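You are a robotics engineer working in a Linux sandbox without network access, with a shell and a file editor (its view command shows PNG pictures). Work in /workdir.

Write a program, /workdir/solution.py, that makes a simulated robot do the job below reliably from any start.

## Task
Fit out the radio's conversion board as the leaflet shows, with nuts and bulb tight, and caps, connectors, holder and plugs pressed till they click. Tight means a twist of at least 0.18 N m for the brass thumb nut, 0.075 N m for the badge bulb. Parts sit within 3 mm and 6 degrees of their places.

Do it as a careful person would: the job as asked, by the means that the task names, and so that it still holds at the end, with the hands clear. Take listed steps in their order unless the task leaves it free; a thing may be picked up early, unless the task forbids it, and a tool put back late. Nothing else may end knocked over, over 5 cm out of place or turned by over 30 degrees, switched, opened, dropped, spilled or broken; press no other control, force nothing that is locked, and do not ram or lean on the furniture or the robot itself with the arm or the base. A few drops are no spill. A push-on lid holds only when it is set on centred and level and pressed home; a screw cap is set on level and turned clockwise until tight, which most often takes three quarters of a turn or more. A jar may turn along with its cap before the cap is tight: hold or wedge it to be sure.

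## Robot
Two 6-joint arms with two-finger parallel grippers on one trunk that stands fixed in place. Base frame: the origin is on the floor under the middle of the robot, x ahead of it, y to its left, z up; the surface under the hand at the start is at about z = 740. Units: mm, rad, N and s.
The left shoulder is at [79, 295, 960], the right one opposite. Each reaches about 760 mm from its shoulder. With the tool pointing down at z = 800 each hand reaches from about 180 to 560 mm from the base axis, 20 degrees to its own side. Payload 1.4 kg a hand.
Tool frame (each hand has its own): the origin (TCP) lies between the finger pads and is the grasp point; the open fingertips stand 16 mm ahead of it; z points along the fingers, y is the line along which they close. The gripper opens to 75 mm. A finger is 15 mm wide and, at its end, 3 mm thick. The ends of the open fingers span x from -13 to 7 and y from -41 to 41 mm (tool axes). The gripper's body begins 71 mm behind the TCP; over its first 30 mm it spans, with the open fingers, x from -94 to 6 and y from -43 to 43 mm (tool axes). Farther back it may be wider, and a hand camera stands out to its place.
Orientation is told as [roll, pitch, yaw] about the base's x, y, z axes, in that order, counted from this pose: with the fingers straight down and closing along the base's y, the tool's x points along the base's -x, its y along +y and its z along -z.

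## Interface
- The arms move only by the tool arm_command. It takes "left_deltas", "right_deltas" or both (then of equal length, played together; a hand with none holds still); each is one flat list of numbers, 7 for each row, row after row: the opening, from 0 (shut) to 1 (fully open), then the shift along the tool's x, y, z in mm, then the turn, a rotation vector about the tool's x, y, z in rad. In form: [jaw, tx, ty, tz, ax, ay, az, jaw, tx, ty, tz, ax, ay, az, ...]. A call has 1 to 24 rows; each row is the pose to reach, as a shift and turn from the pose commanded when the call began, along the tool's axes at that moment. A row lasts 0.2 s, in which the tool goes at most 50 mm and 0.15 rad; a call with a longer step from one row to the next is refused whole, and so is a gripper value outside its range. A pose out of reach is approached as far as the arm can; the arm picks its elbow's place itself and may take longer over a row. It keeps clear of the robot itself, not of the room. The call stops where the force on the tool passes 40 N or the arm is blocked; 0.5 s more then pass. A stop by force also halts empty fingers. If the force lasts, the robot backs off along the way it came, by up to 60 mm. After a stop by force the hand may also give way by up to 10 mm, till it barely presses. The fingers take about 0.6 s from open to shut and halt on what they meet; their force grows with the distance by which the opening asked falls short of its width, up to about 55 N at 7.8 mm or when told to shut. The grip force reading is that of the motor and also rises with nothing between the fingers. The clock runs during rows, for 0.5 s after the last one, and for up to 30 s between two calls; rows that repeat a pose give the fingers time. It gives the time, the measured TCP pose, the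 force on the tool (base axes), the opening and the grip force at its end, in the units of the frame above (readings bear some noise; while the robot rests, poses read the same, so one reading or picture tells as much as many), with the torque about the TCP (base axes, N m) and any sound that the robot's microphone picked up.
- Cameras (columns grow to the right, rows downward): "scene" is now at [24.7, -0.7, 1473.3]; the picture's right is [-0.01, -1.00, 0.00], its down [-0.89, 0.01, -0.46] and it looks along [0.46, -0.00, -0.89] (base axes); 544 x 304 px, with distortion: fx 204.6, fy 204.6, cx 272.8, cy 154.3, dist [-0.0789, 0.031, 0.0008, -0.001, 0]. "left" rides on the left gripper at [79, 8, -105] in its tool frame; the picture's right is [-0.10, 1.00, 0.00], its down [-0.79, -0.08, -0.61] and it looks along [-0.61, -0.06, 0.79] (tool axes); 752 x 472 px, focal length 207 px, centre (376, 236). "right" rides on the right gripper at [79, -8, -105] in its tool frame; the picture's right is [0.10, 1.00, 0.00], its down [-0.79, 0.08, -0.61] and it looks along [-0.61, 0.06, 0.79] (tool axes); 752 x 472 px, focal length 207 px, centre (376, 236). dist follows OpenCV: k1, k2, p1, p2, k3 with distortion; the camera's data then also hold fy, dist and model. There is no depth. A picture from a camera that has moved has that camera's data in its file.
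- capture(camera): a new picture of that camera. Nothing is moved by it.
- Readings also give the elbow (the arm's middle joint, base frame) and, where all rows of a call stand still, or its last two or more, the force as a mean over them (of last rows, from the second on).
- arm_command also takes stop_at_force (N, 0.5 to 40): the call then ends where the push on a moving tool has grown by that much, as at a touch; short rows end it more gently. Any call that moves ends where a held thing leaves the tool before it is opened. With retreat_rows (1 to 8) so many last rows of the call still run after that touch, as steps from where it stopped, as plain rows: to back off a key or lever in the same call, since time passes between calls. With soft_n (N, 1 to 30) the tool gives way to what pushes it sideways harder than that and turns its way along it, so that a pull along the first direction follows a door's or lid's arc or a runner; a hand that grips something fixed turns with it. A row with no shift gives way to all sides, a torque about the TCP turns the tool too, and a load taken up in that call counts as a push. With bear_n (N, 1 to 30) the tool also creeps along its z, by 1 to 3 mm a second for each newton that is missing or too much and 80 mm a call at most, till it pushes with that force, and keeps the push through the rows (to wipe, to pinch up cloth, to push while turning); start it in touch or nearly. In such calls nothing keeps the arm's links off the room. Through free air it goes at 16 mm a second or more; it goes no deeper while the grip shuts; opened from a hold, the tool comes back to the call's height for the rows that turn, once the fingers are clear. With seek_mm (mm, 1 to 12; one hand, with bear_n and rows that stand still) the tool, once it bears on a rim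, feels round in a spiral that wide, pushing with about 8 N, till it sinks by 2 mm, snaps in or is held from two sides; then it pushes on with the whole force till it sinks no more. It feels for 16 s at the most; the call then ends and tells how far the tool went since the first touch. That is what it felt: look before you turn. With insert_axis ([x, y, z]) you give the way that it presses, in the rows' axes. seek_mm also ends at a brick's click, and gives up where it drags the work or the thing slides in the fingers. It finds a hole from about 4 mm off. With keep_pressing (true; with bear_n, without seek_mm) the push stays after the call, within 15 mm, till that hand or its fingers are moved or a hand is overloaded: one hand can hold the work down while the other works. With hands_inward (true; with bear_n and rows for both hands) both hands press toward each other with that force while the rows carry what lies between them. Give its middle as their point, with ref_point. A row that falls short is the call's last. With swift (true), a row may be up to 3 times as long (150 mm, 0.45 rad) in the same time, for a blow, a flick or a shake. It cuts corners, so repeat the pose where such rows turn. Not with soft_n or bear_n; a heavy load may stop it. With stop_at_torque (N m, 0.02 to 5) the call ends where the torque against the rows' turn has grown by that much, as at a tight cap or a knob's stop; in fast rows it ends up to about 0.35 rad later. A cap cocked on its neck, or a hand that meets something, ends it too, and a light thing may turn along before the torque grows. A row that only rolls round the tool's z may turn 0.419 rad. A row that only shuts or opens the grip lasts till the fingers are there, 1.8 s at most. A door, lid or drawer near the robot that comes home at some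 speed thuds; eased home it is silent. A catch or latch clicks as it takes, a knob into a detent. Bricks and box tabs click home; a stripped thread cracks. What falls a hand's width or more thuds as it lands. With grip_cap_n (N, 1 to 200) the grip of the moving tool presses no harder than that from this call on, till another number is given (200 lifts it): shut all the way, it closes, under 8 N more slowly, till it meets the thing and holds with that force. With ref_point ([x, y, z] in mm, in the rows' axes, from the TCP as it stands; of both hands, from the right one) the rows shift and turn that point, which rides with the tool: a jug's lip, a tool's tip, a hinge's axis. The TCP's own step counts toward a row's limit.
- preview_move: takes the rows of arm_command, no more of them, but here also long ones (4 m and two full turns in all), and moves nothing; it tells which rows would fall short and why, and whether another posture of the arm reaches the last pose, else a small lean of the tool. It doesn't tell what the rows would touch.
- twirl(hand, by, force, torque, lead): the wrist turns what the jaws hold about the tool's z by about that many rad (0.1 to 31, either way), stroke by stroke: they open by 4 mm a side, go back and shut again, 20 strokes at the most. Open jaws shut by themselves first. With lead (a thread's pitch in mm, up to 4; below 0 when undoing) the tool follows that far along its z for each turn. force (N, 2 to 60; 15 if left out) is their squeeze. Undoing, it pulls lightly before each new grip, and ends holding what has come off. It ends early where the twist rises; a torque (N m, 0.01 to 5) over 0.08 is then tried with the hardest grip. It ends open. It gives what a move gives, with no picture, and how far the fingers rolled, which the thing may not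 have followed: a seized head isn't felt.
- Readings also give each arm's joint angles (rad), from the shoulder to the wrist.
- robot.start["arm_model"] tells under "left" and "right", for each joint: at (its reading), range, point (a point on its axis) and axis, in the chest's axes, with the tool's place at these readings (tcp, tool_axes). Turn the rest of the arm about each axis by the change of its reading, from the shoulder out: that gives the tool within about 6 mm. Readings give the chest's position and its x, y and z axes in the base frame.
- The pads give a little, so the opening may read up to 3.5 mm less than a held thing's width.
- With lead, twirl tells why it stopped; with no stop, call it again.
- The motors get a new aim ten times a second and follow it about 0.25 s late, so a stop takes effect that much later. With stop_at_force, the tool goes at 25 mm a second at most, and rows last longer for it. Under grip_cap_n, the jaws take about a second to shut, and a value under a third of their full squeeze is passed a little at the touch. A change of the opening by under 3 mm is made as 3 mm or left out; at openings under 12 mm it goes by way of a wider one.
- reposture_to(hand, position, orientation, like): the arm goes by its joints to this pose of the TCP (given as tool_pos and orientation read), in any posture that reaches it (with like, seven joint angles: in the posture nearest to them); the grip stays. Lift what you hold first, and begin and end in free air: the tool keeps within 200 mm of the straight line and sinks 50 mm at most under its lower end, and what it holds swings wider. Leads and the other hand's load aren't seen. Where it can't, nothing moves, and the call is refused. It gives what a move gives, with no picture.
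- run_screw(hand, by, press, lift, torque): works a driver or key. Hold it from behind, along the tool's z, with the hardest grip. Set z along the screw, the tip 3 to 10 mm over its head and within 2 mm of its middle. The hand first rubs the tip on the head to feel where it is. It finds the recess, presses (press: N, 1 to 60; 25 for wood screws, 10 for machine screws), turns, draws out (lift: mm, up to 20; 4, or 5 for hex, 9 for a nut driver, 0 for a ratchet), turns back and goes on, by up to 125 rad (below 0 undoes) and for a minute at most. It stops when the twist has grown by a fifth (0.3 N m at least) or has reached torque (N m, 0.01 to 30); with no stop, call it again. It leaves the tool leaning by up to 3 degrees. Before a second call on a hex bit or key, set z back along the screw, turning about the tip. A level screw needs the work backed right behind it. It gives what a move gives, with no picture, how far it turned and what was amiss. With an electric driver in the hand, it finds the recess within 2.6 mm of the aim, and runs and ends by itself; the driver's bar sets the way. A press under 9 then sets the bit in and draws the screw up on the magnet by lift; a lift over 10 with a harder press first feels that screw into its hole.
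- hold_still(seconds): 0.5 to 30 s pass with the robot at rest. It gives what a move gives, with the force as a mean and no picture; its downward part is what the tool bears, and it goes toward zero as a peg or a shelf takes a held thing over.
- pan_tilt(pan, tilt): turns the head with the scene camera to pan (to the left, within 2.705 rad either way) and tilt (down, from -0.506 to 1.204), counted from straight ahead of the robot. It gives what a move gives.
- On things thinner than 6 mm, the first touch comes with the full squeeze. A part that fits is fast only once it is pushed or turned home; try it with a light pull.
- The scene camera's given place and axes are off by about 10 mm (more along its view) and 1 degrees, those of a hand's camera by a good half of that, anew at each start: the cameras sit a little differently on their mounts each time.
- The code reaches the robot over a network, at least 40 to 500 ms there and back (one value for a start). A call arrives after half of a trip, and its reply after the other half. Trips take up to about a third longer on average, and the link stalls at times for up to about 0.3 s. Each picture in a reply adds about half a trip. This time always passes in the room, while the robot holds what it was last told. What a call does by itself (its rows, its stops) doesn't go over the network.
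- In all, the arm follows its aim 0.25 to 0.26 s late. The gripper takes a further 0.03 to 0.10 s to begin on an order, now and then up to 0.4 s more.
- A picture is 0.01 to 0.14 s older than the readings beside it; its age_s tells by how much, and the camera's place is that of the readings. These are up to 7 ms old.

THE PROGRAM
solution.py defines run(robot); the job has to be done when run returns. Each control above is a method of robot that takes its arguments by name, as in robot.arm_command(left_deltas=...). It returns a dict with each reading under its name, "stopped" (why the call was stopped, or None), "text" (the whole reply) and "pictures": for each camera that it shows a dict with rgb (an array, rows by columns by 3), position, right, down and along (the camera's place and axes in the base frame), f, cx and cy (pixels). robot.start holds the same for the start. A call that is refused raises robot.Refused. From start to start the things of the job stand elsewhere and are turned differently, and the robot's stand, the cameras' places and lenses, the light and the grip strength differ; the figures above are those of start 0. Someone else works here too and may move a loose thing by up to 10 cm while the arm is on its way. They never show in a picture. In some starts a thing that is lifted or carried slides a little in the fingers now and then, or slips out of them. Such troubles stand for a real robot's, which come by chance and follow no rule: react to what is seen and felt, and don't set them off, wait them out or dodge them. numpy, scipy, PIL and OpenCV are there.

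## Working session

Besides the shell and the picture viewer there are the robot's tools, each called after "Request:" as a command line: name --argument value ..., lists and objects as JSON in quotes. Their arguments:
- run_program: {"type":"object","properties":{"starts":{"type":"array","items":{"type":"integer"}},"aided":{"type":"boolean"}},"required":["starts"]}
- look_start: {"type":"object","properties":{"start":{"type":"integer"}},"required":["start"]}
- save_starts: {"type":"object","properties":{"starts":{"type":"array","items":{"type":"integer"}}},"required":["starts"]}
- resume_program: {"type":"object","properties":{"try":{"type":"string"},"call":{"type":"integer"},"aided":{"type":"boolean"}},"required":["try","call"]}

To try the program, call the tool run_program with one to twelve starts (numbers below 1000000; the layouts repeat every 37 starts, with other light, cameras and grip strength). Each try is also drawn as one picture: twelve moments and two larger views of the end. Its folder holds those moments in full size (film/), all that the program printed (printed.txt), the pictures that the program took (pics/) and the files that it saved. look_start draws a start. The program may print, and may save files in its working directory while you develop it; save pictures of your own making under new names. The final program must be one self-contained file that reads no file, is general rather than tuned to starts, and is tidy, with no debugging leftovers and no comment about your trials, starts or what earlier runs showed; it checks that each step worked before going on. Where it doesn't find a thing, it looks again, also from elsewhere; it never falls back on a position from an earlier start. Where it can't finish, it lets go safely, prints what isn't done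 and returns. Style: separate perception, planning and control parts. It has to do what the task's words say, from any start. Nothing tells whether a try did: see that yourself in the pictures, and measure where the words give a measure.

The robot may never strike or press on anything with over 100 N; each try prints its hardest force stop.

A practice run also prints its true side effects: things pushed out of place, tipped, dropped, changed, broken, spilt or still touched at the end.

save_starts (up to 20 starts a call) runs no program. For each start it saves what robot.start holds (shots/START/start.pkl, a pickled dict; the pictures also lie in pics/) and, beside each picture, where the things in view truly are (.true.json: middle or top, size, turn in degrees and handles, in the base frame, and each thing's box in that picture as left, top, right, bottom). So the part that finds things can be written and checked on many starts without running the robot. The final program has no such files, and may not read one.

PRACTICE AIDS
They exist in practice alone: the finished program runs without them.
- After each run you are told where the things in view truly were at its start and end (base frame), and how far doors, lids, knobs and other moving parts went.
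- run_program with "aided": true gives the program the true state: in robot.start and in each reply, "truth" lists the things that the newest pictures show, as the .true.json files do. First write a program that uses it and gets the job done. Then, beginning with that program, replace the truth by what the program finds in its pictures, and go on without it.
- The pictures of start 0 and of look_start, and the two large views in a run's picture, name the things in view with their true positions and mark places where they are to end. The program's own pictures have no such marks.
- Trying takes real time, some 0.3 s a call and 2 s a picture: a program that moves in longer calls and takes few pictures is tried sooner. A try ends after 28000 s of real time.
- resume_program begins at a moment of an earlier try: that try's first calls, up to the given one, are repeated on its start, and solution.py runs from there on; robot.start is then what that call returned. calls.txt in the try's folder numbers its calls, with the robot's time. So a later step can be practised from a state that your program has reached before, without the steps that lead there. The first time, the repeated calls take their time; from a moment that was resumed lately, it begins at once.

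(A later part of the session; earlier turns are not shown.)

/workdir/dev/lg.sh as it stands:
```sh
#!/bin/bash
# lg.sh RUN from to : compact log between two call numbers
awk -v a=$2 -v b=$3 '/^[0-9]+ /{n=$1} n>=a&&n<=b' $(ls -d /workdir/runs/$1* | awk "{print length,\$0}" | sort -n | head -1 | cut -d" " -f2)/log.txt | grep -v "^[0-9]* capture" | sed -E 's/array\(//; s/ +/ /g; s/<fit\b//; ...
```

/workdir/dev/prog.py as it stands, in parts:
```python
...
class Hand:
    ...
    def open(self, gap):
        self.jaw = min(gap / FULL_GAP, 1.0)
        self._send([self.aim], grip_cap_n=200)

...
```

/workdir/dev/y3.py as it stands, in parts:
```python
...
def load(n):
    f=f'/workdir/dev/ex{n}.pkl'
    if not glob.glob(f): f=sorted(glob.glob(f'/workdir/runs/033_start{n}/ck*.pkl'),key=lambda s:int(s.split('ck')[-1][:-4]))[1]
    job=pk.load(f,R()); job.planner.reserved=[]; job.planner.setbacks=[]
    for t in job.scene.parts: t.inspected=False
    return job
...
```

```bash
cd /workdir/dev && cat sw.py | head -30; python sw.py 036_start19:172:110 036_start19:192:110 036_start19:210:110; cd ..; dev/lg.sh 036_start19 213 253 150 | grep -v "fit " | cut -c1-130 | head -60
```

```text
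"""sw.py RUN:n:span ... : plain + overlay panels"""
from sv import *
ps=[]
for a in sys.argv[1:]:
    r,n,span=a.split(':'); p=panel(r,n,float(span),440); ps.append(p)
cv2.imwrite('/workdir/v/a.png',grid(ps,3))
213 312s l glide 4 [576.4 170.8 797.3] F [7.7 -1.1 -3.1]  gap 42.7 56.0
 at [-1.7 0.7 12. 5. -0.1 -0.1]
 TROUBLE the power supply does not go in
214 314s l glide<rise<recover 3 [577. 170. 807.6] F [2. -1. -4.1]  gap 42.7 56.3
 at [-1.4 1.5 22.3 4.9 -0.1 -0. ]
215 317s l travel<lay<recover 14 [352.2 -103.6 795.3] F [-1.5 1.1 0.5]  gap 42.7 56.0
217 319s l glide<lay<recover 4 [354.3 -102.8 775.4] F [-3.9 3.5 -0.9]  gap 42.7 56.4
218 320s l glide<lay<recover 3 [357.1 -104.8 772.6] F [-0.9 0.2 -0.7]  gap 42.7 55.8
219 321s l open<let_go<lay 1 [357.7 -106. 772.4] F [1.35 -1.78 -0.17]  gap 51.7 0.0
220 322s l glide<withdraw<let_go 4 [359.6 -102.8 800.4] F [0. -0.3 -2.6]  gap 51.7 0.1
222 323s l open<recover<do 1 [359.9 -102.9 801.4] F [2.42 -3.35 -1.64]  gap 58.7 0.1
223 324s l glide<recover<do 2 [360.1 -102.6 807.9] F [3.5 -4.7 -1.3]  gap 58.7 0.0
224 329s l park<travel<observe 21 [275.7 478.8 994.9] F [2.3 2.4 0.7]  gap 74.7 0.1
225 334s r travel<observe<cord_by 18 [361.1 -80.7 842.6] F [-4. -3.2 1. ]  gap 74.6 0.0
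 CORD False
 LEG power supply [351. -120. 756.] left yaw -91 tilt 40 -> yaw -90 tilt 40 final lean 0.00 width 43
227 339s r park<travel<pick 18 [273.3 -494.7 998.5] F [-2.4 2.3 -1.5]  gap 74.6 0.0
228 344s l travel<pick<fetch 21 [356.7 -112.5 804.4] F [0.3 -0.7 0.1]  gap 56.6 0.0
230 346s l glide<pick<fetch 3 [356.6 -112.1 789.4] F [0. -0.2 1.7]  gap 56.6 0.0
231 347s l glide<pick<fetch 3 [356.2 -112.2 772.9] F [0.5 -0.1 1.7]  gap 56.6 0.0
233 349s l close<pick<fetch 2 [356.3 -112. 772.4] F [-2.91 2.58 2.75]  gap 42.6 56.1
234 350s l glide<rise<pick 3 [354.3 -108.3 790.4] F [-0.3 -0.1 -5.5]  gap 42.6 56.1
 LEAD IN
236 354s l travel<come_over 17 [234.9 25.8 1060.5] F [-0.3 0.8 -4.3]  gap 42.6 56.0
237 358s l travel<come_over 17 [441.8 209.1 999.7] F [-5.3 0. -5.3]  gap 42.6 55.7
238 360s l travel<come_over 7 [577.9 159. 857.5] F [-9.9 0.5 -2.1]  gap 42.6 56.4
240 362s l glide<come_over 5 [578.7 160.5 805.3] F [-8.9 -0.2 -1.7]  gap 42.6 56.4
 at [1.5 0.2 17.9 -0. -0. -0. ]
 seen [1.7 0.4 17.7 -0. 0. -0. ] slid [0.4 0.6 -0.2] sd [0.2 0.6] 
242 364s l glide 3 [579.1 161. 796.4] F [-2.9 -0.3 -0.7]  gap 42.6 56.2
 at [1.7 0.6 8.9 0. 0. 0.1]
 seen [1.7 0.8 8.9 0. 0. 0. ] slid [0.4 0.5 -0.2] sd [0.2 0.6] 
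244 366s l settle 4 [579.7 162.7 796.7] F [-7.3 -0.1 -0.8]  gap 42.6 56.1
 at [0.2 1.3 9.2 -0.1 0. 0.1]
245 367s l settle 4 [577.2 160.7 792.8] F [9.5 -0.1 -3.4]  gap 42.6 55.9
 at [0.3 -0.7 5.4 -0.1 -0.1 0.2]
246 368s l settle 4 [577.4 162.1 796.5] F [0. 0.3 -2. ]  gap 42.6 56.1
 at [0.4 -1. 9.2 -0.3 -0.1 0.1]
247 370s l settle 4 [579.3 161.6 798.9] F [-0.7 -0.5 -0.8]  gap 42.6 55.9
 at [0.9 1.1 11.6 0.1 -0.2 0.1]
248 371s l glide 4 [578. 161.1 786.8] F [-0.2 0.4 -0.4]  gap 42.6 55.6
 at [0.5 -0.1 -0.5 0.1 -0.1 -0.2]
 seen [0. -0.1 -0.1 0.1 0. -0.1] slid [0.4 0.6 -0.1] sd [0.2 0.6] 
250 373s l open<let_go 1 [579.1 161.2 786.6] F [2.39 -0.15 0.51]  gap 50.6 0.1
251 374s l glide<withdraw<let_go 4 [579.9 171.1 813.7] F [0. -0.4 -1.7]  gap 50.6 0.1
 RESTS [0.9 -0.03 -1.16 -0.45 0.24 -0.06] 
CHECKPOINT 252
STEP clear_cord 11 power supply
253 378s l travel<observe<cord_by 14 [539.5 106.6 850.1] F [2.3 -1.8 0.9]  gap 74.6 0.0
```

View /workdir/v/a.png

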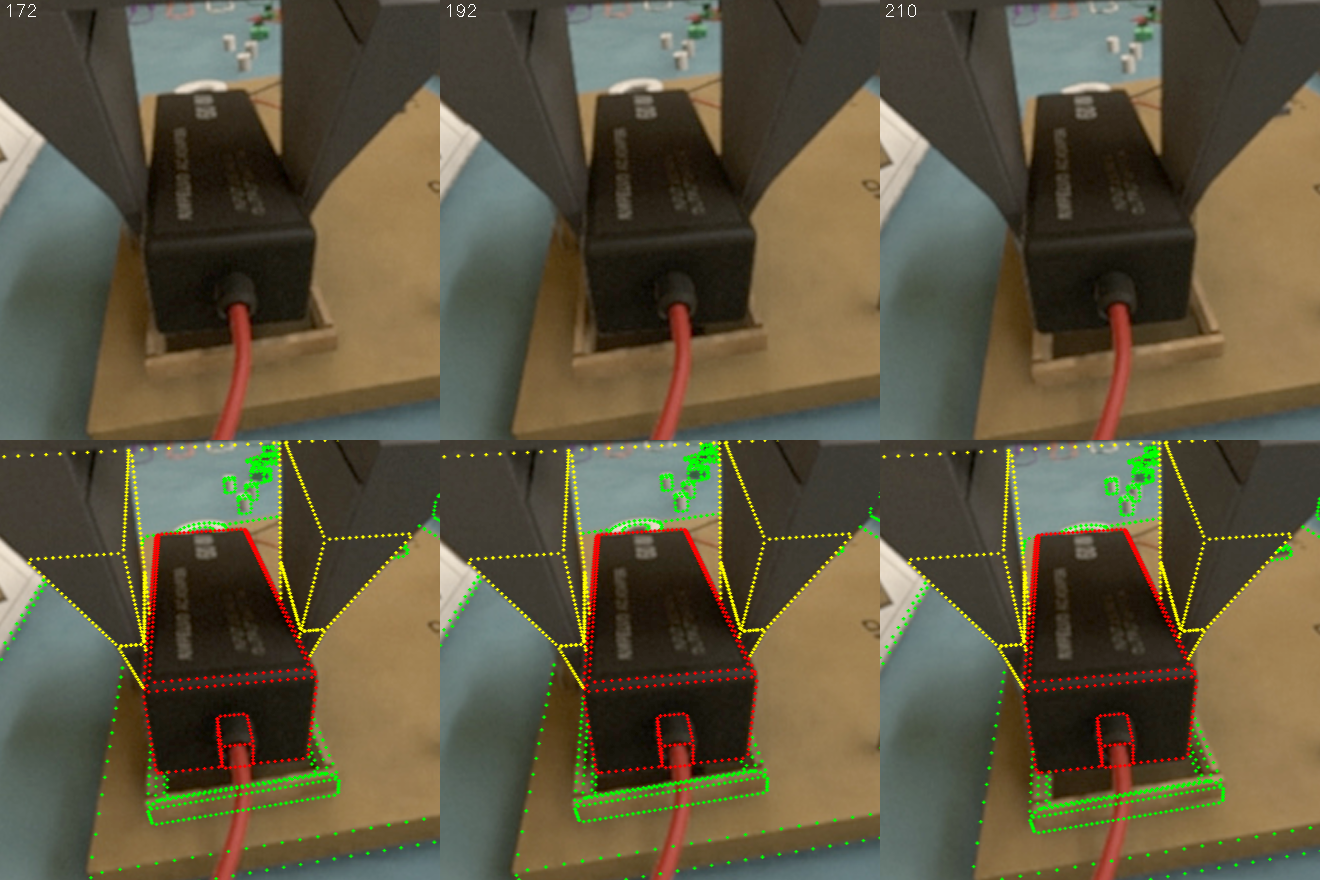

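```bash
cd /workdir && for f in runs/03[2-6]_*/log.txt; do awk -v f=$f '/LEG power supply.*final lean/{if(l)print f,l,m; l=$0; m=0} /MISSED/{if(l)m++} /RESTS|TROUBLE/{if(l)print f,l,"misses",m,$1; l=""}' $f; done | sed 's/runs.//;s/.log.txt *LEG power supply//;s/\[.*\]//' | cut -c1-120; grep -n "SUPPLY\b\|TRAY\|STUD" src/b_models.py
```

```text
032_start0  -> yaw -93 tilt 20 final lean 0.00 width 43 misses 8 TROUBLE
032_start0  -> yaw -93 tilt 5 final lean 0.09 width 43 misses 8 TROUBLE
032_start0  -> yaw 87 tilt -20 final lean 0.00 width 43 misses 8 TROUBLE
032_start0  -> yaw 87 tilt -0 final lean 0.00 width 43 misses 8 TROUBLE
032_start0  -> yaw 87 tilt 20 final lean 0.09 width 43 misses 8 TROUBLE
032_start0  -> yaw 87 tilt -30 final lean 0.00 width 43 misses 8 TROUBLE
032_start0  -> yaw 87 tilt 20 final lean 0.09 width 43 misses 8 TROUBLE
032_start0  -> yaw 87 tilt -25 final lean 0.00 width 43 misses 8 TROUBLE
032_start1  -> yaw 91 tilt 5 final lean 0.34 width 43 misses 0 TROUBLE
032_start1  -> yaw 91 tilt -0 final lean 0.34 width 43 misses 0 RESTS
032_start14  -> yaw 91 tilt -10 final lean 0.26 width 43 misses 0 RESTS
032_start15  -> yaw 93 tilt -35 final lean 0.17 width 43 misses 0 TROUBLE
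032_start15  -> yaw 93 tilt -35 final lean 0.17 width 43 misses 3 RESTS
032_start17  -> yaw 89 tilt -0 final lean 0.34 width 43 misses 2 TROUBLE
032_start17  -> yaw 89 tilt 10 final lean 0.34 width 43 misses 8 TROUBLE
032_start17  -> yaw 88 tilt 10 final lean 0.34 width 43 misses 0 TROUBLE
032_start17  -> yaw -92 tilt 10 final lean 0.34 width 43 misses 0 RESTS
032_start2  -> yaw 89 tilt -10 final lean 0.00 width 43 misses 0 TROUBLE
032_start2  -> yaw 89 tilt -10 final lean 0.00 width 43 misses 0 RESTS
032_start3  -> yaw -89 tilt 20 final lean 0.00 width 43 misses 0 TROUBLE
032_start3  -> yaw -89 tilt 20 final lean 0.00 width 43 misses 0 RESTS
032_start4  -> yaw -91 tilt 0 final lean 0.26 width 43 misses 0 RESTS
032_start5  -> yaw 91 tilt -20 final lean 0.00 width 43 misses 2 RESTS
032_start7  -> yaw 92 tilt -30 final lean 0.00 width 43 misses 0 TROUBLE
032_start7  -> yaw 92 tilt -25 final lean 0.00 width 43 misses 2 RESTS
032_start8  -> yaw 85 tilt -0 final lean 0.26 width 43 misses 0 RESTS
032_start9  -> yaw 90 tilt -25 final lean 0.00 width 43 misses 0 TROUBLE
032_start9  -> yaw 90 tilt -30 final lean 0.00 width 43 misses 0 RESTS
033_start0  left yaw 31 tilt 20 -> yaw -93 tilt 20 final lean 0.00 width 43 misses 0 RESTS
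033_start1  left yaw 0 tilt -0 -> yaw 91 tilt 0 final lean 0.34 width 43 misses 0 RESTS
033_start10  left yaw 24 tilt 25 -> yaw -90 tilt 25 final lean 0.09 width 43 misses 0 RESTS
033_start11  left yaw 95 tilt -10 -> yaw 88 tilt -10 final lean 0.09 width 43 misses 0 RESTS
033_start12  left yaw -95 tilt -0 -> yaw -89 tilt -0 final lean 0.00 width 43 misses 0 RESTS
033_start13  left yaw 44 tilt 35 -> yaw -92 tilt 35 final lean 0.00 width 43 misses 0 RESTS
033_start17  left yaw -60 tilt 0 -> yaw 88 tilt 0 final lean 0.34 width 43 misses 0 RESTS
033_start3  left yaw -79 tilt 20 -> yaw -89 tilt 20 final lean 0.00 width 43 misses 0 RESTS
033_start5  left yaw 96 tilt -20 -> yaw 90 tilt -20 final lean 0.00 width 43 misses 2 RESTS
033_start8  left yaw 24 tilt -0 -> yaw 85 tilt 0 final lean 0.26 width 43 misses 0 RESTS
035_start11  left yaw 120 tilt -10 -> yaw 88 tilt -10 final lean 0.09 width 43 misses 0 TROUBLE
035_start11  left yaw -76 tilt 5 -> yaw -92 tilt 5 final lean 0.17 width 43 misses 0 RESTS
035_start5  left yaw -6 tilt 30 -> yaw -90 tilt 30 final lean 0.00 width 43 misses 0 TROUBLE
035_start5  left yaw 0 tilt 35 -> yaw -90 tilt 35 final lean 0.00 width 43 misses 0 TROUBLE
035_start5  left yaw 91 tilt -25 -> yaw 90 tilt -25 final lean 0.00 width 43 misses 0 RESTS
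035_start5  left yaw 90 tilt -15 -> yaw 90 tilt -15 final lean 0.00 width 43 misses 0 RESTS
035_start5  left yaw 90 tilt -30 -> yaw 90 tilt -30 final lean 0.00 width 43 misses 0 TROUBLE
035_start5  left yaw 90 tilt -20 -> yaw 91 tilt -20 final lean 0.00 width 43 misses 0 TROUBLE
036_start0  left yaw 31 tilt 20 -> yaw -92 tilt 20 final lean 0.00 width 43 misses 0 RESTS
036_start1  left yaw 90 tilt -20 -> yaw 91 tilt -20 final lean 0.26 width 43 misses 0 RESTS
036_start11  left yaw 36 tilt -0 -> yaw 89 tilt 0 final lean 0.17 width 43 misses 0 RESTS
036_start13  left yaw 45 tilt 35 -> yaw -91 tilt 35 final lean 0.00 width 43 misses 0 RESTS
036_start15  left yaw 112 tilt -35 -> yaw 93 tilt -35 final lean 0.17 width 43 misses 1 RESTS
036_start16  left yaw 4 tilt -20 -> yaw 90 tilt -20 final lean 0.09 width 43 misses 0 RESTS
036_start18  left yaw -78 tilt -30 -> yaw 87 tilt -30 final lean 0.09 width 43 misses 0 RESTS
036_start19  left yaw -91 tilt 20 -> yaw -90 tilt 20 final lean 0.09 width 43 misses 8 TROUBLE
036_start19  left yaw -91 tilt 40 -> yaw -90 tilt 40 final lean 0.00 width 43 misses 0 RESTS
036_start3  left yaw -78 tilt 20 -> yaw -89 tilt 20 final lean 0.00 width 43 misses 0 RESTS
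036_start5  left yaw 21 tilt 25 -> yaw -90 tilt 25 final lean 0.00 width 43 misses 8 TROUBLE
036_start5  left yaw 9 tilt 15 -> yaw -90 tilt 15 final lean 0.17 width 43 misses 0 RESTS
254:BOARD_TOP, POST_TOP, STUD_TOP, PCB = 15.0, 41.0, 75.0, 1.6
255:AMP_AT, TRAY_AT, SEAT_AT = np.array([-62.65, -44.9]), np.array([-58.5, 52.5]), (86, 50.5)
256:CLIPS_AT, STUDS_AT = [(44, -52), (100, -52)], [TRAY_AT + (0, y) for y in (34, -34)]
265:    *[rod(xy, 2.7, BOARD_TOP, STUD_TOP, STEEL, sharp=False) for xy in STUDS_AT],
266:    *fence(TRAY_AT, (112.8, 44.7), 4.1, BOARD_TOP, 22, (165, 120, 72), 2, shade=0.5),
299:SUPPLY = Kind("power supply", [
338:    block(AMP_AT, (110, 76), BOARD_TOP, 52, RED), block(TRAY_AT, (110, 43), BOARD_TOP, 47, BLACK),
339:    block(TRAY_AT, (26, 94), 47, STUD_TOP, WOOD)])
344:LOOSE_KINDS = (AMP, SUPPLY, STAND, BAR, LEVER, BULB, HOLDER, NUT, TERMINAL, PLUG, SPACER, CAP)
```

```bash
cd /workdir && sed -n 175,346p src/b_models.py
```

```text
    + [(-88, y, -68, 15) for y in np.linspace(-32, 32, 5)]
    + [(-44, 0, z, r) for z, r in ((-125, 36), (-165, 36), (-205, 40), (-240, 48))]
    + [(x, 0, -126, 13) for x in (10, 30, 50)] + [(86, y, -115, 21.5) for y in (-8, 8)])


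def gripper_balls(gap):
    """Spheres (x, y, z, radius) that fill the gripper, in the tool frame."""
    balls = FINGER_BALLS + (0, gap / 2, 0, 0)
    return np.vstack([balls, balls * (1, -1, 1, 1), PALM_BALLS])


def gripper_bodies(tool, gap):
    return [(PALM_SOLIDS, tool)] + [(solids, tool @ pose(p=(0, side * gap / 2, 0)))
                                    for side, solids in FINGER_SOLIDS.items()]


@dataclass(frozen=True)
class Grip:
    """Where a part is held: the fingers close along its "x" or "y" over `point`,
    which then lies `depth` ahead of the TCP."""
    axis: str
    width: float
    point: tuple
    depth: float


@dataclass(frozen=True)
class Thread:
    """How a part is screwed home."""
    pitch: float
    squeeze: float
    tight: float    # the twist that counts as tight, with a margin
    limit: float    # the rise of the twist at which a stroke is stopped
    push: float     # on the last turn, so that what the part is screwed into doesn't turn along


UPRIGHT, UPSIDE_DOWN, ON_SIDE, ON_BACK = np.eye(3), rot("x", np.pi), rot("y", np.pi / 2), rot("x", -np.pi / 2)


@dataclass(eq=False)
class Kind:
    """A kind of thing. Its frame stands at the middle of its foot, as it is fitted."""
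    name: str
    solids: list
    palette: tuple = ()         # the colours by which it is spotted
    count: int = 1
    rests: tuple = (UPRIGHT,)   # the ways in which it can lie, the usual one first
    turns: int = 1              # how often it looks the same in a turn about z; 0 if round
    grips: tuple = ()
    squeeze: float = 40.0
    entry: float = 0.0          # how deep it goes into its place
    approach: float = 12.0      # from how far over that it has to come straight down
    stop: float = 0.0           # how far over its seat it rests till it is pressed or screwed
    capture: float = 2.0        # from how far aside it still slides in
    clicks: bool = False
    thread: Thread = None
    self_righting: float = 0.0  # the lean from which it safely settles upright
    lean: float = 0.0           # how far it may lean about its x when it is taken or let go
    tilt_cost: float = 0.3      # how much a tool tilted by 45 degrees hampers fitting it

    def __post_init__(self):
        self.corners = np.vstack([s.corners for s in self.solids])
        self.low, self.high = self.corners.min(0), self.corners.max(0)
        self.middle = (self.low + self.high) / 2
        self.radius = norm(self.corners - self.middle, axis=1).max()

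    @property
    def hull(self):
        """Points that fill its bounding box."""
        ticks = [np.linspace(a, b, int((b - a) / 16) + 2) for a, b in zip(self.low, self.high)]
        return np.stack(np.meshgrid(*ticks), -1).reshape(-1, 3)

    def resting(self, R, xy, floor=TABLE):
        """The pose with axes R and the middle over xy, touching the floor."""
        middle, lowest = R @ self.middle, (R[..., 2, :] @ self.corners.T).min(-1)
        return pose(R, (np.asarray(xy) @ np.eye(2, 3) - middle) * (1, 1, 0)
                    + np.multiply.outer(floor - lowest, UP))


BOARD_TOP, POST_TOP, STUD_TOP, PCB = 15.0, 41.0, 75.0, 1.6
AMP_AT, TRAY_AT, SEAT_AT = np.array([-62.65, -44.9]), np.array([-58.5, 52.5]), (86, 50.5)
CLIPS_AT, STUDS_AT = [(44, -52), (100, -52)], [TRAY_AT + (0, y) for y in (34, -34)]
AMP_HOLES = [(x, y) for y in (32, -32) for x in (-49, 49)]
SOCKETS_AT, JACK_AT = [(-18, -27), (18, -27)], (-42, 0)
CORD_ROOT, CORD_LENGTH = np.array([-65.0, 0.0, 17.0]), 230.0    # from the power supply to the plug

OPEN_FINGERS = Kind("open fingers", finger(1, FULL_GAP) + finger(-1, FULL_GAP))
BOARD = Kind("board", [
    block((0, 0), (260, 190), 3, BOARD_TOP, MDF),
    *[rod(AMP_AT + xy, 1.8, BOARD_TOP, POST_TOP, WHITE) for xy in AMP_HOLES],
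    *[rod(xy, 2.7, BOARD_TOP, STUD_TOP, STEEL, sharp=False) for xy in STUDS_AT],
    *fence(TRAY_AT, (112.8, 44.7), 4.1, BOARD_TOP, 22, (165, 120, 72), 2, shade=0.5),
    *[s for xy in CLIPS_AT for s in fence(xy, (30.9, 20.8), 3, BOARD_TOP, 20.2, (135, 128, 122), 1.2, shade=0.6)],
    rod(SEAT_AT, 18, BOARD_TOP, 27, WHITE), hole(SEAT_AT, 9.1, 27, (100, 85, 65))])
LEAFLET = Kind("leaflet", [
    Prism([(x, y, z) for x, z in outline for y in (-212, 212)], colour, sharp=sharp, shade=0.1)
    for outline, colour, sharp in ((((0, 0), (0, 4), (75, 124), (76, 122)), WHITE, True),
                                   (((75, 124), (76, 122), (170, 276), (171, 274)), WHITE, False),
                                   (((2, 0), (171, 272), (175, 0)), MDF, False))])
STAND = Kind("stand", [
    block((0, 0), (40, 100), 0, 17, WOOD),
    hole((0, 27), 9.75, 17, (120, 90, 55)), hole((0, -27), 7.5, 17, (120, 90, 55))], (WOOD,))
SPACER = Kind("spacer", [
    rod((0, 0), 6, 0, 14, WHITE), *[hole((0, 0), 2.3, z, (90, 85, 75)) for z in (0, 14)]],
    (WHITE, CREAM), count=4, rests=(UPRIGHT, ON_SIDE), turns=0, grips=(Grip("y", 12, (0, 0, 8), 9),),
    entry=26, self_righting=25 * DEG)
AMP = Kind("amplifier", [
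    block((0, 0), (110, 76), 0, PCB, RED), *[hole(xy, 2.45, PCB, MAT) for xy in AMP_HOLES],
    block((0, 9), (38, 26), PCB, 23, (16, 14, 12)), block((46, 0), (15.4, 28.5), PCB, 2.1, BLUE),
    rod(JACK_AT, 7, PCB, 13, BLACK), hole(JACK_AT, 3.5, 13, (8, 6, 6)),
    *[s for xy in SOCKETS_AT for s in fence(xy, (15.6, 10.6), 2.25, PCB, 8.8, GREEN, 1, shade=0.6)],
    *[rod((x, y), 4, PCB, 9.7, STEEL) for x in (-27, 27) for y in (-11, 24.3)]],
    (RED, BLACK, GREEN, BLUE), grips=(Grip("y", 26, (0, 9, 15), 6), Grip("x", 38, (0, 7, 17), 8)), squeeze=50, entry=12)
CAP = Kind("cap", [
    *lathe([(0, 5.9), (13.1, 5.9), (15, 4)], BLACK, shade=0.6), hole((0, 0), 2.7, 0, (22, 20, 18))],
    (BLACK,), count=4, rests=(ON_SIDE, UPRIGHT, UPSIDE_DOWN), turns=0, grips=(Grip("y", 12, (0, 0, 7.5), 9.5),),
    squeeze=55, entry=10.4, stop=1.5, clicks=True, self_righting=25 * DEG)
TERMINAL = Kind("terminal block", [
    block((0, 0), (15.2, 10.2), 0, 7, GREEN), block((0, 0), (17, 13), 7, 22, GREEN),
    *[block((x, y), (4, 0.1), 10, 15, (35, 50, 25)) for x in (-4, 4) for y in (-6.5, 6.5)],
    *[hole((x, 0), 2.5, 22, STEEL) for x in (-4, 4)]],
    (GREEN,), count=2, rests=(ON_BACK, UPRIGHT, ON_SIDE, UPSIDE_DOWN), turns=2,
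    grips=(Grip("x", 17, (0, 0, 15), 9), Grip("y", 13, (0, 0, 15), 9)),
    squeeze=55, entry=7, stop=6, capture=1.5, clicks=True, self_righting=10 * DEG, tilt_cost=0.8)
SUPPLY = Kind("power supply", [
    Prism(slab((0, 0), (110, 42.3), 1.5, 30.5) + slab((0, 0), (107, 39.3), 0, 32), BLACK),
    block((-60, 0), (10, 7.5), 13, 20.5, BLACK),
    *[block(xy, size, 32, 32.1, PRINT, sharp=False) for xy, size in (((32, -1), (24, 7.5)), ((-18, 10), (57, 4)))]],
    (BLACK,), grips=tuple(Grip("y", 43, (x, 0, 21), 3) for x in (0, -17, 17, -28, 28)), squeeze=55, entry=5.6,
    approach=58, lean=20 * DEG)
BAR = Kind("clamp bar", [
    block((0, 0), (22, 90), 0, 12, WOOD),
    *[hole((0, y), 3.65, z, (60, 50, 35)) for y in (-34, 34) for z in (0, 12)]],
    (WOOD,), rests=(UPRIGHT, ON_SIDE), turns=2, grips=(Grip("x", 22, (0, 0, 6.5), 9.5),), entry=28)
NUT = Kind("thumb nut", [
    *lathe([(0, 7.7), (7, 7.7), (7, 13), (15, 13)], BRASS, shade=0.55, glint=GLINTING_BRASS),
    *[hole((0, 0), 3.1, z, (30, 25, 10)) for z in (0, 15)]],
    (BRASS, GLINTING_BRASS), count=2, rests=(UPRIGHT, UPSIDE_DOWN, ON_SIDE), turns=0,
    grips=(Grip("y", 26, (0, 0, 11), 8),), entry=16, stop=5.5, thread=Thread(1.0, 50, 0.35, 0.4, 0))
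PLUG = Kind("plug", [
    rod((0, 0), 2.75, 0, 9, STEEL, sharp=False),
    *lathe([(9, 5.8), (30.5, 5.8), (30.5, 4.2), (40.5, 2.4)], BLACK)],
    (BLACK,), rests=(ON_SIDE,), turns=0, grips=(Grip("y", 11.6, (0, 0, 21), 9.5),),
    squeeze=55, entry=9, stop=8, clicks=True)
LEVER = Kind("lever connector", [
    block((0, 0), (30, 20), 0, 12.5, DARK_GREEN),
    *[block((5.67 * i, 0), (4.3, 16.3), 12.5, 14, WHITE) for i in range(-2, 3)]],
    (DARK_GREEN, PALE_GREEN, WHITE), count=2, rests=(UPRIGHT, ON_BACK, ON_SIDE, UPSIDE_DOWN), turns=2,
    grips=(Grip("y", 20, (0, 0, 11.5), 10), Grip("x", 30, (0, 0, 11.5), 10)),
    squeeze=55, entry=5, stop=4, capture=1.5, clicks=True)
HOLDER = Kind("lamp holder", [
    *lathe([(0, 9), (11, 9), (11, 13.1), (45.3, 13.1)], WHITE, shade=0.3),
    hole((0, 0), 6.3, 45.3, (140, 125, 110))],
    (WHITE, CREAM), rests=(ON_SIDE, UPRIGHT, UPSIDE_DOWN), turns=0, grips=(Grip("y", 26, (0, 0, 30), 4),),
    squeeze=55, entry=11.5, stop=10, clicks=True, self_righting=8 * DEG)
BULB = Kind("bulb", [
    rod((0, 0), 5.9, 0, 20.4, STEEL, sharp=False),
    *lathe([(20.4, 6.9), (26.6, 11.2), (46.3, 11.2), (52.6, 8.6), (56, 3.2)], CREAM, shade=0.1)],
    (WHITE, CREAM), rests=(ON_SIDE,), turns=0, grips=(Grip("y", 22.4, (0, 0, 37), 5.5),), squeeze=20,
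    entry=18, stop=5, thread=Thread(2.0, 35, 0.1, 0.25, 22))

# Room on and beside the board that will be taken up.
FITTINGS = Kind("fittings", [
    block(AMP_AT, (110, 76), BOARD_TOP, 52, RED), block(TRAY_AT, (110, 43), BOARD_TOP, 47, BLACK),
    block(TRAY_AT, (26, 94), 47, STUD_TOP, WOOD)])
CORD_ARCH = Kind("cord", [Prism(
    [(-95, -60, 95), (-95, -30, 95), (-140, -60, 85), (-110, 20, 90), (-125, 58, 40), (-170, -40, 60),
     (-170, 55, 60), (-180, -40, 0), (-180, 55, 0), (-125, -60, 0), (-125, 58, 0)], BLACK)])

LOOSE_KINDS = (AMP, SUPPLY, STAND, BAR, LEVER, BULB, HOLDER, NUT, TERMINAL, PLUG, SPACER, CAP)
```

```bash
cd /workdir && dev/lg.sh 036_start5 100 157 130 | grep -v "fit board" | grep -v "settle\|  at" | head -70; ls runs/036_start5/st | sort -n | grep jpg | tr '\n' ' '
```

```text
100 175s l glide<come_over 5 [526.1 72.8 801.5] F [-4.4 1.7 -0.9]  gap 42.6 57.1
 at [1.1 -0.3 17.9 -0.3 0.3 -0.5]
 fit power supply 312 0.84 1 [-0. -0.4 -0.1 0.2 -0.1 -0. ]
 seen [0.9 0.8 17.7 -0.2 0.4 -0.4] slid [0.5 -0.3 0.2] sd [0.2 0.7] 
102 177s l glide 3 [526.2 73.2 792.3] F [2.5 -0.4 2. ]  gap 42.6 57.1
 at [0.4 1. 8.8 0.1 0.2 0. ]
 fit power supply 312 0.75 0 [-0. -0.4 -0.2 0.1 0.1 -0. ]
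 seen [0.4 1.2 8.5 0. 0.2 0.1] slid [0.4 -0.2 0.3] sd [0.2 0.7] 
 at [0.4 1. 8.2 0.2 0. 0.3]
 at [0.9 0.3 9.1 0.3 -0.2 -0.1]
106 181s l glide 4 [526.1 69.2 787.8] F [2.2 0.1 10.5]  gap 42.6 56.7
 at [3. 2.2 5.9 0.5 -0.7 0.2]
 MISSED [0.33 -0.9 ] next [0. 1.]
107 183s l glide 4 [525.1 73.1 793.3] F [-1.8 0.4 -2.4]  gap 42.6 57.1
 at [0.6 -0.1 9.9 -0.2 -0.3 0. ]
108 184s l glide 2 [524.4 72. 792.4] F [4.1 -1.8 1.6]  gap 42.6 57.6
 at [0.5 -0.2 9. -0.2 -0.3 0.1]
 fit power supply 312 0.71 0 [-0. -0.3 -0.1 0.1 0. -0. ]
 seen [0.9 -0.4 8.8 -0.2 -0.3 0. ] slid [0.4 -0.2 0.3] sd [0.2 0.7] 
 at [0.8 -0.4 8.6 -0.1 -0.3 -0.1]
 at [0.7 -0.4 8.8 0.1 -0.4 -0.1]
 at [-1.1 0.1 9.4 0.2 0.1 -0.2]
113 190s l glide 4 [526.1 70.7 787.1] F [0.8 0.1 9.5]  gap 42.6 57.0
 at [1.3 2.2 5. 0.6 -0.5 0.1]
 MISSED [0.11 1.06] next [-0.5 -0.5]
114 191s l glide 4 [523.8 71.2 793.8] F [2.4 -1.2 -2.8]  gap 42.6 56.6
 at [0.6 -0.4 10.3 0. -0.1 0. ]
115 192s l glide 2 [524.2 71.1 792. ] F [2.8 -1.3 -0.3]  gap 42.6 57.5
 at [0.8 -0. 8.6 0.1 -0.2 -0.1]
 fit power supply 310 0.39 9 [-0.2 -2.9 -1.6 -0.3 -0. -0.3]
 fit power supply 314 0.76 24 [-0. 5.6 -2.8 2.2 -0.1 0.2]
 fit power supply 314 0.73 10 [-0.1 5.9 -2.7 2.4 -0. 0.2]
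 SLID
 seen [-1.4 -0.1 3.5 0.1 2. -0. ] slid [4.4 3.3 2.3] sd [0.2 0.8] 
 at [-2. -1.1 5.8 0.2 1. 0.2]
 at [-0.2 -1. 8.7 -0.1 0.6 -0. ]
119 197s l glide 4 [525.1 71.4 789.3] F [-5.6 2.8 5.2]  gap 42.6 56.8
 at [1.3 -0.1 2. 0.1 -0.2 -0.1]
 fit power supply 314 0.76 9 [-0.1 3.5 1.8 0.4 -0. 0.2]
 seen [0.7 0.6 3.5 0.2 -0.1 0. ] slid [4.9 2.6 2.5] sd [0.2 0.8] 
 MISSED [-0.98 0.17] next [0. -1.5]
121 199s l glide 3 [524. 69.6 796. ] F [-6.4 1.9 -1.8]  gap 42.6 57.3
 at [0.5 0.1 9.6 -0. 0. -0.1]
122 200s l glide 2 [523.6 70.2 794.5] F [-4.1 2.1 -1.8]  gap 42.6 57.1
 at [0.6 -0.8 8.1 -0.2 -0. -0.2]
 fit power supply 314 0.54 5 [-0. 2.5 1.3 0.2 -0. 0.1]
 fit power supply 305 0.60 3 [0. -1.4 1.3 1. 0.1 -0.1]
 fit power supply 309 0.61 1 [0. -1.3 1.3 1. 0.1 -0. ]
 SLID
 seen [0.2 -0.8 8.8 -0.3 0.9 -0.2] slid [3.9 1.2 3.4] sd [0.2 0.9] 
 at [1.1 -0. 8.2 0.3 0.1 -0.1]
125 203s l glide 4 [524.7 69. 789.4] F [-1.8 3.8 6.9]  gap 42.6 56.2
 at [3.5 -0.3 5.3 -0. -0.6 -0.2]
 MISSED [0. -1.06] next [1. 2.]
126 205s l glide 4 [525.1 72.9 794.5] F [-0.7 0.5 -4.3]  gap 42.6 57.0
 at [-0.5 0. 9.7 -0.5 -0.5 0. ]
127 206s l glide 3 [524.8 70.9 793.2] F [3.5 -2.3 -0.7]  gap 42.6 57.1
 at [-0.4 0.8 8.5 -0.4 -0.5 0.1]
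 fit power supply 307 0.62 1 [0. -0.6 -0.3 0.1 0.1 -0.1]
 fit power supply 309 0.80 3 [0. -1.7 0.3 1.1 0. -0.1]
 SLID
 seen [0.7 -0.1 8.6 -0.4 0.5 0. ] slid [3.4 0.7 4.4] sd [0.2 0.9] 
 at [-0.7 0.6 9. -0.3 -0.2 0.1]
 at [-0.7 0.6 9.7 -0.2 -0.1 -0. ]
 at [-0.8 0.5 9. -0.2 -0.2 -0. ]
 at [-0.1 1. 8.8 0.5 -0.6 -0.2]
133 214s l glide 4 [526.6 72.7 788.3] F [-1.4 0. 9.1]  gap 42.6 56.8
 at [0.7 1.6 5.7 0.5 -0.8 -0.2]
 MISSED [0.96 0.1 ] next [0. 2.5]
134 215s l glide 4 [525.1 74.2 795.3] F [0.6 -1. -3.5]  gap 42.6 56.6
7.jpg 9.jpg 11.jpg 13.jpg 15.jpg 17.jpg 21.jpg 23.jpg 25.jpg 27.jpg 29.jpg 31.jpg 33.jpg 36.jpg 40.jpg 42.jpg 47.jpg 50.jpg 52.jpg 55.jpg 58.jpg 61.jpg 66.jpg 68.jpg 70.jpg 73.jpg 77.jpg 79.jpg 84.jpg 86.jpg 88.jpg 91.jpg 95.jpg 99.jpg 101.jpg 103.jpg 109.jpg 116.jpg 120.jpg 123.jpg 128.jpg 136.jpg 144.jpg 150.jpg 159.jpg 164.jpg 168.jpg 170.jpg 173.jpg 176.jpg 179.jpg 184.jpg 186.jpg 188.jpg 191.jpg 194.jpg 198.jpg 200.jpg 202.jpg 208.jpg 211.jpg 213.jpg 216.jpg 218.jpg 220.jpg 223.jpg 226.jpg 228.jpg 230.jpg 232.jpg 237.jpg 240.jpg 
```

```bash
cd /workdir/dev && python sw.py 036_start5:103:200 036_start5:120:200 036_start5:144:200
```

```text
(no output)
```

View /workdir/v/a.png

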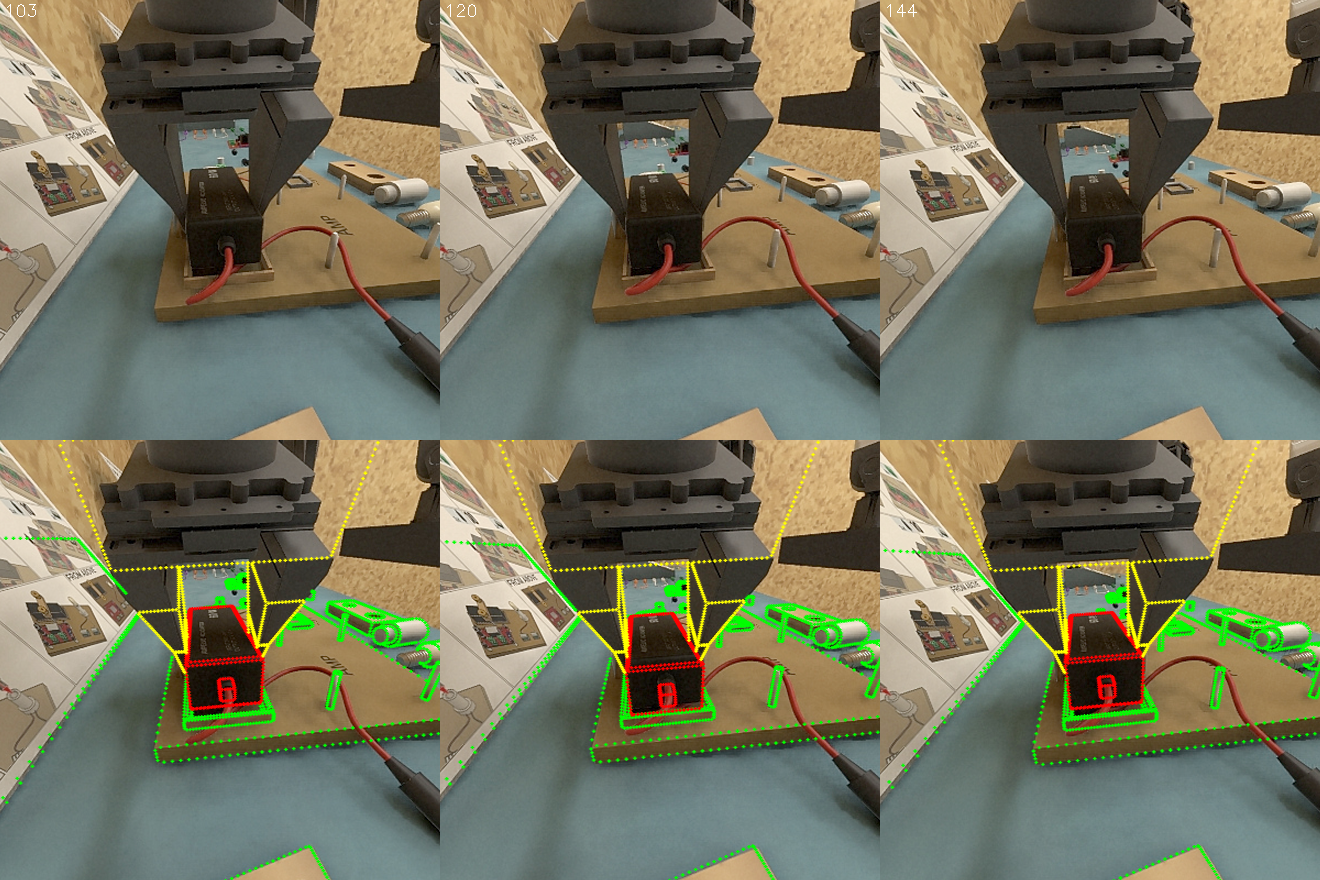

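```bash
cd /workdir/dev && cat > bt.py <<'E'
"""bt.py RUN [kind]: when the believed pose of a thing changed"""
import sys,pickle,glob,numpy as np
r=sys.argv[1]; kind=sys.argv[2] if len(sys.argv)>2 else 'board'; last=None
for n in sorted(int(f.split('/')[-1][:-4]) for f in glob.glob(f'/workdir/runs/{r}/st/*.pkl')):
    s=pickle.load(open(f'/workdir/runs/{r}/st/{n}.pkl','rb'))
    v=np.array([[*M[:3,3],np.degrees(np.arctan2(M[1,0],M[0,0]))*(kind=='board'),h] for k,M,h in s['things'] if k==kind])
    if last is None or v.shape!=last.shape or (len(v) and abs(v-last).max()>float(sys.argv[3] if len(sys.argv)>3 else 3)): print(n,v.round().tolist()); last=v
E
python bt.py 036_start18; cd ..; grep -n "STEP\|LEG" runs/036_start18/log.txt | tail -22 | cut -c1-150
```

```text
6 [[500.0, -120.0, 740.0, -93.0, 0.0]]
8 [[494.0, -128.0, 740.0, -92.0, 0.0]]
10 [[497.0, -129.0, 740.0, -93.0, 0.0]]
29 [[494.0, -133.0, 740.0, -93.0, 0.0]]
172 [[486.0, -105.0, 740.0, -83.0, 0.0]]
1:STEP find_board
7:STEP explore
51:STEP complete
80:STEP gather clamp bar
81:STEP gather lever connector
82:STEP gather bulb
83:STEP gather lamp holder
84:STEP gather thumb nut
85:STEP gather terminal block
86:STEP gather cap
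87:  LEG cap [ 672. -447.  746.] right yaw -0 tilt 44 askew 38.25 lean -0.00 axis [-0.    0.57 -0.82]
111:STEP fit 11 power supply
116:  LEG power supply [417. 235. 756.] left yaw -78 tilt -30 -> yaw 87 tilt -30 final lean 0.09 width 43
170:STEP clear_cord 11 power supply
181:STEP fit 12 clamp bar
185:  LEG plug [511. 132. 746.] left yaw -130 tilt 0 askew 37.95 lean -0.00 axis [ 0.   -1.    0.08]
217:  LEG plug [390.  24. 746.] left yaw 60 tilt -0 askew 37.95 lean -0.00 axis [0.   0.98 0.18]
249:  LEG plug [379.  28. 746.] left yaw -115 tilt 0 askew 37.95 lean 0.00 axis [ 0.   -0.98  0.21]
274:  LEG clamp bar [518.  84. 746.] right yaw 41 tilt 30 -> yaw -4 tilt 30 final lean -0.00 width 22
```

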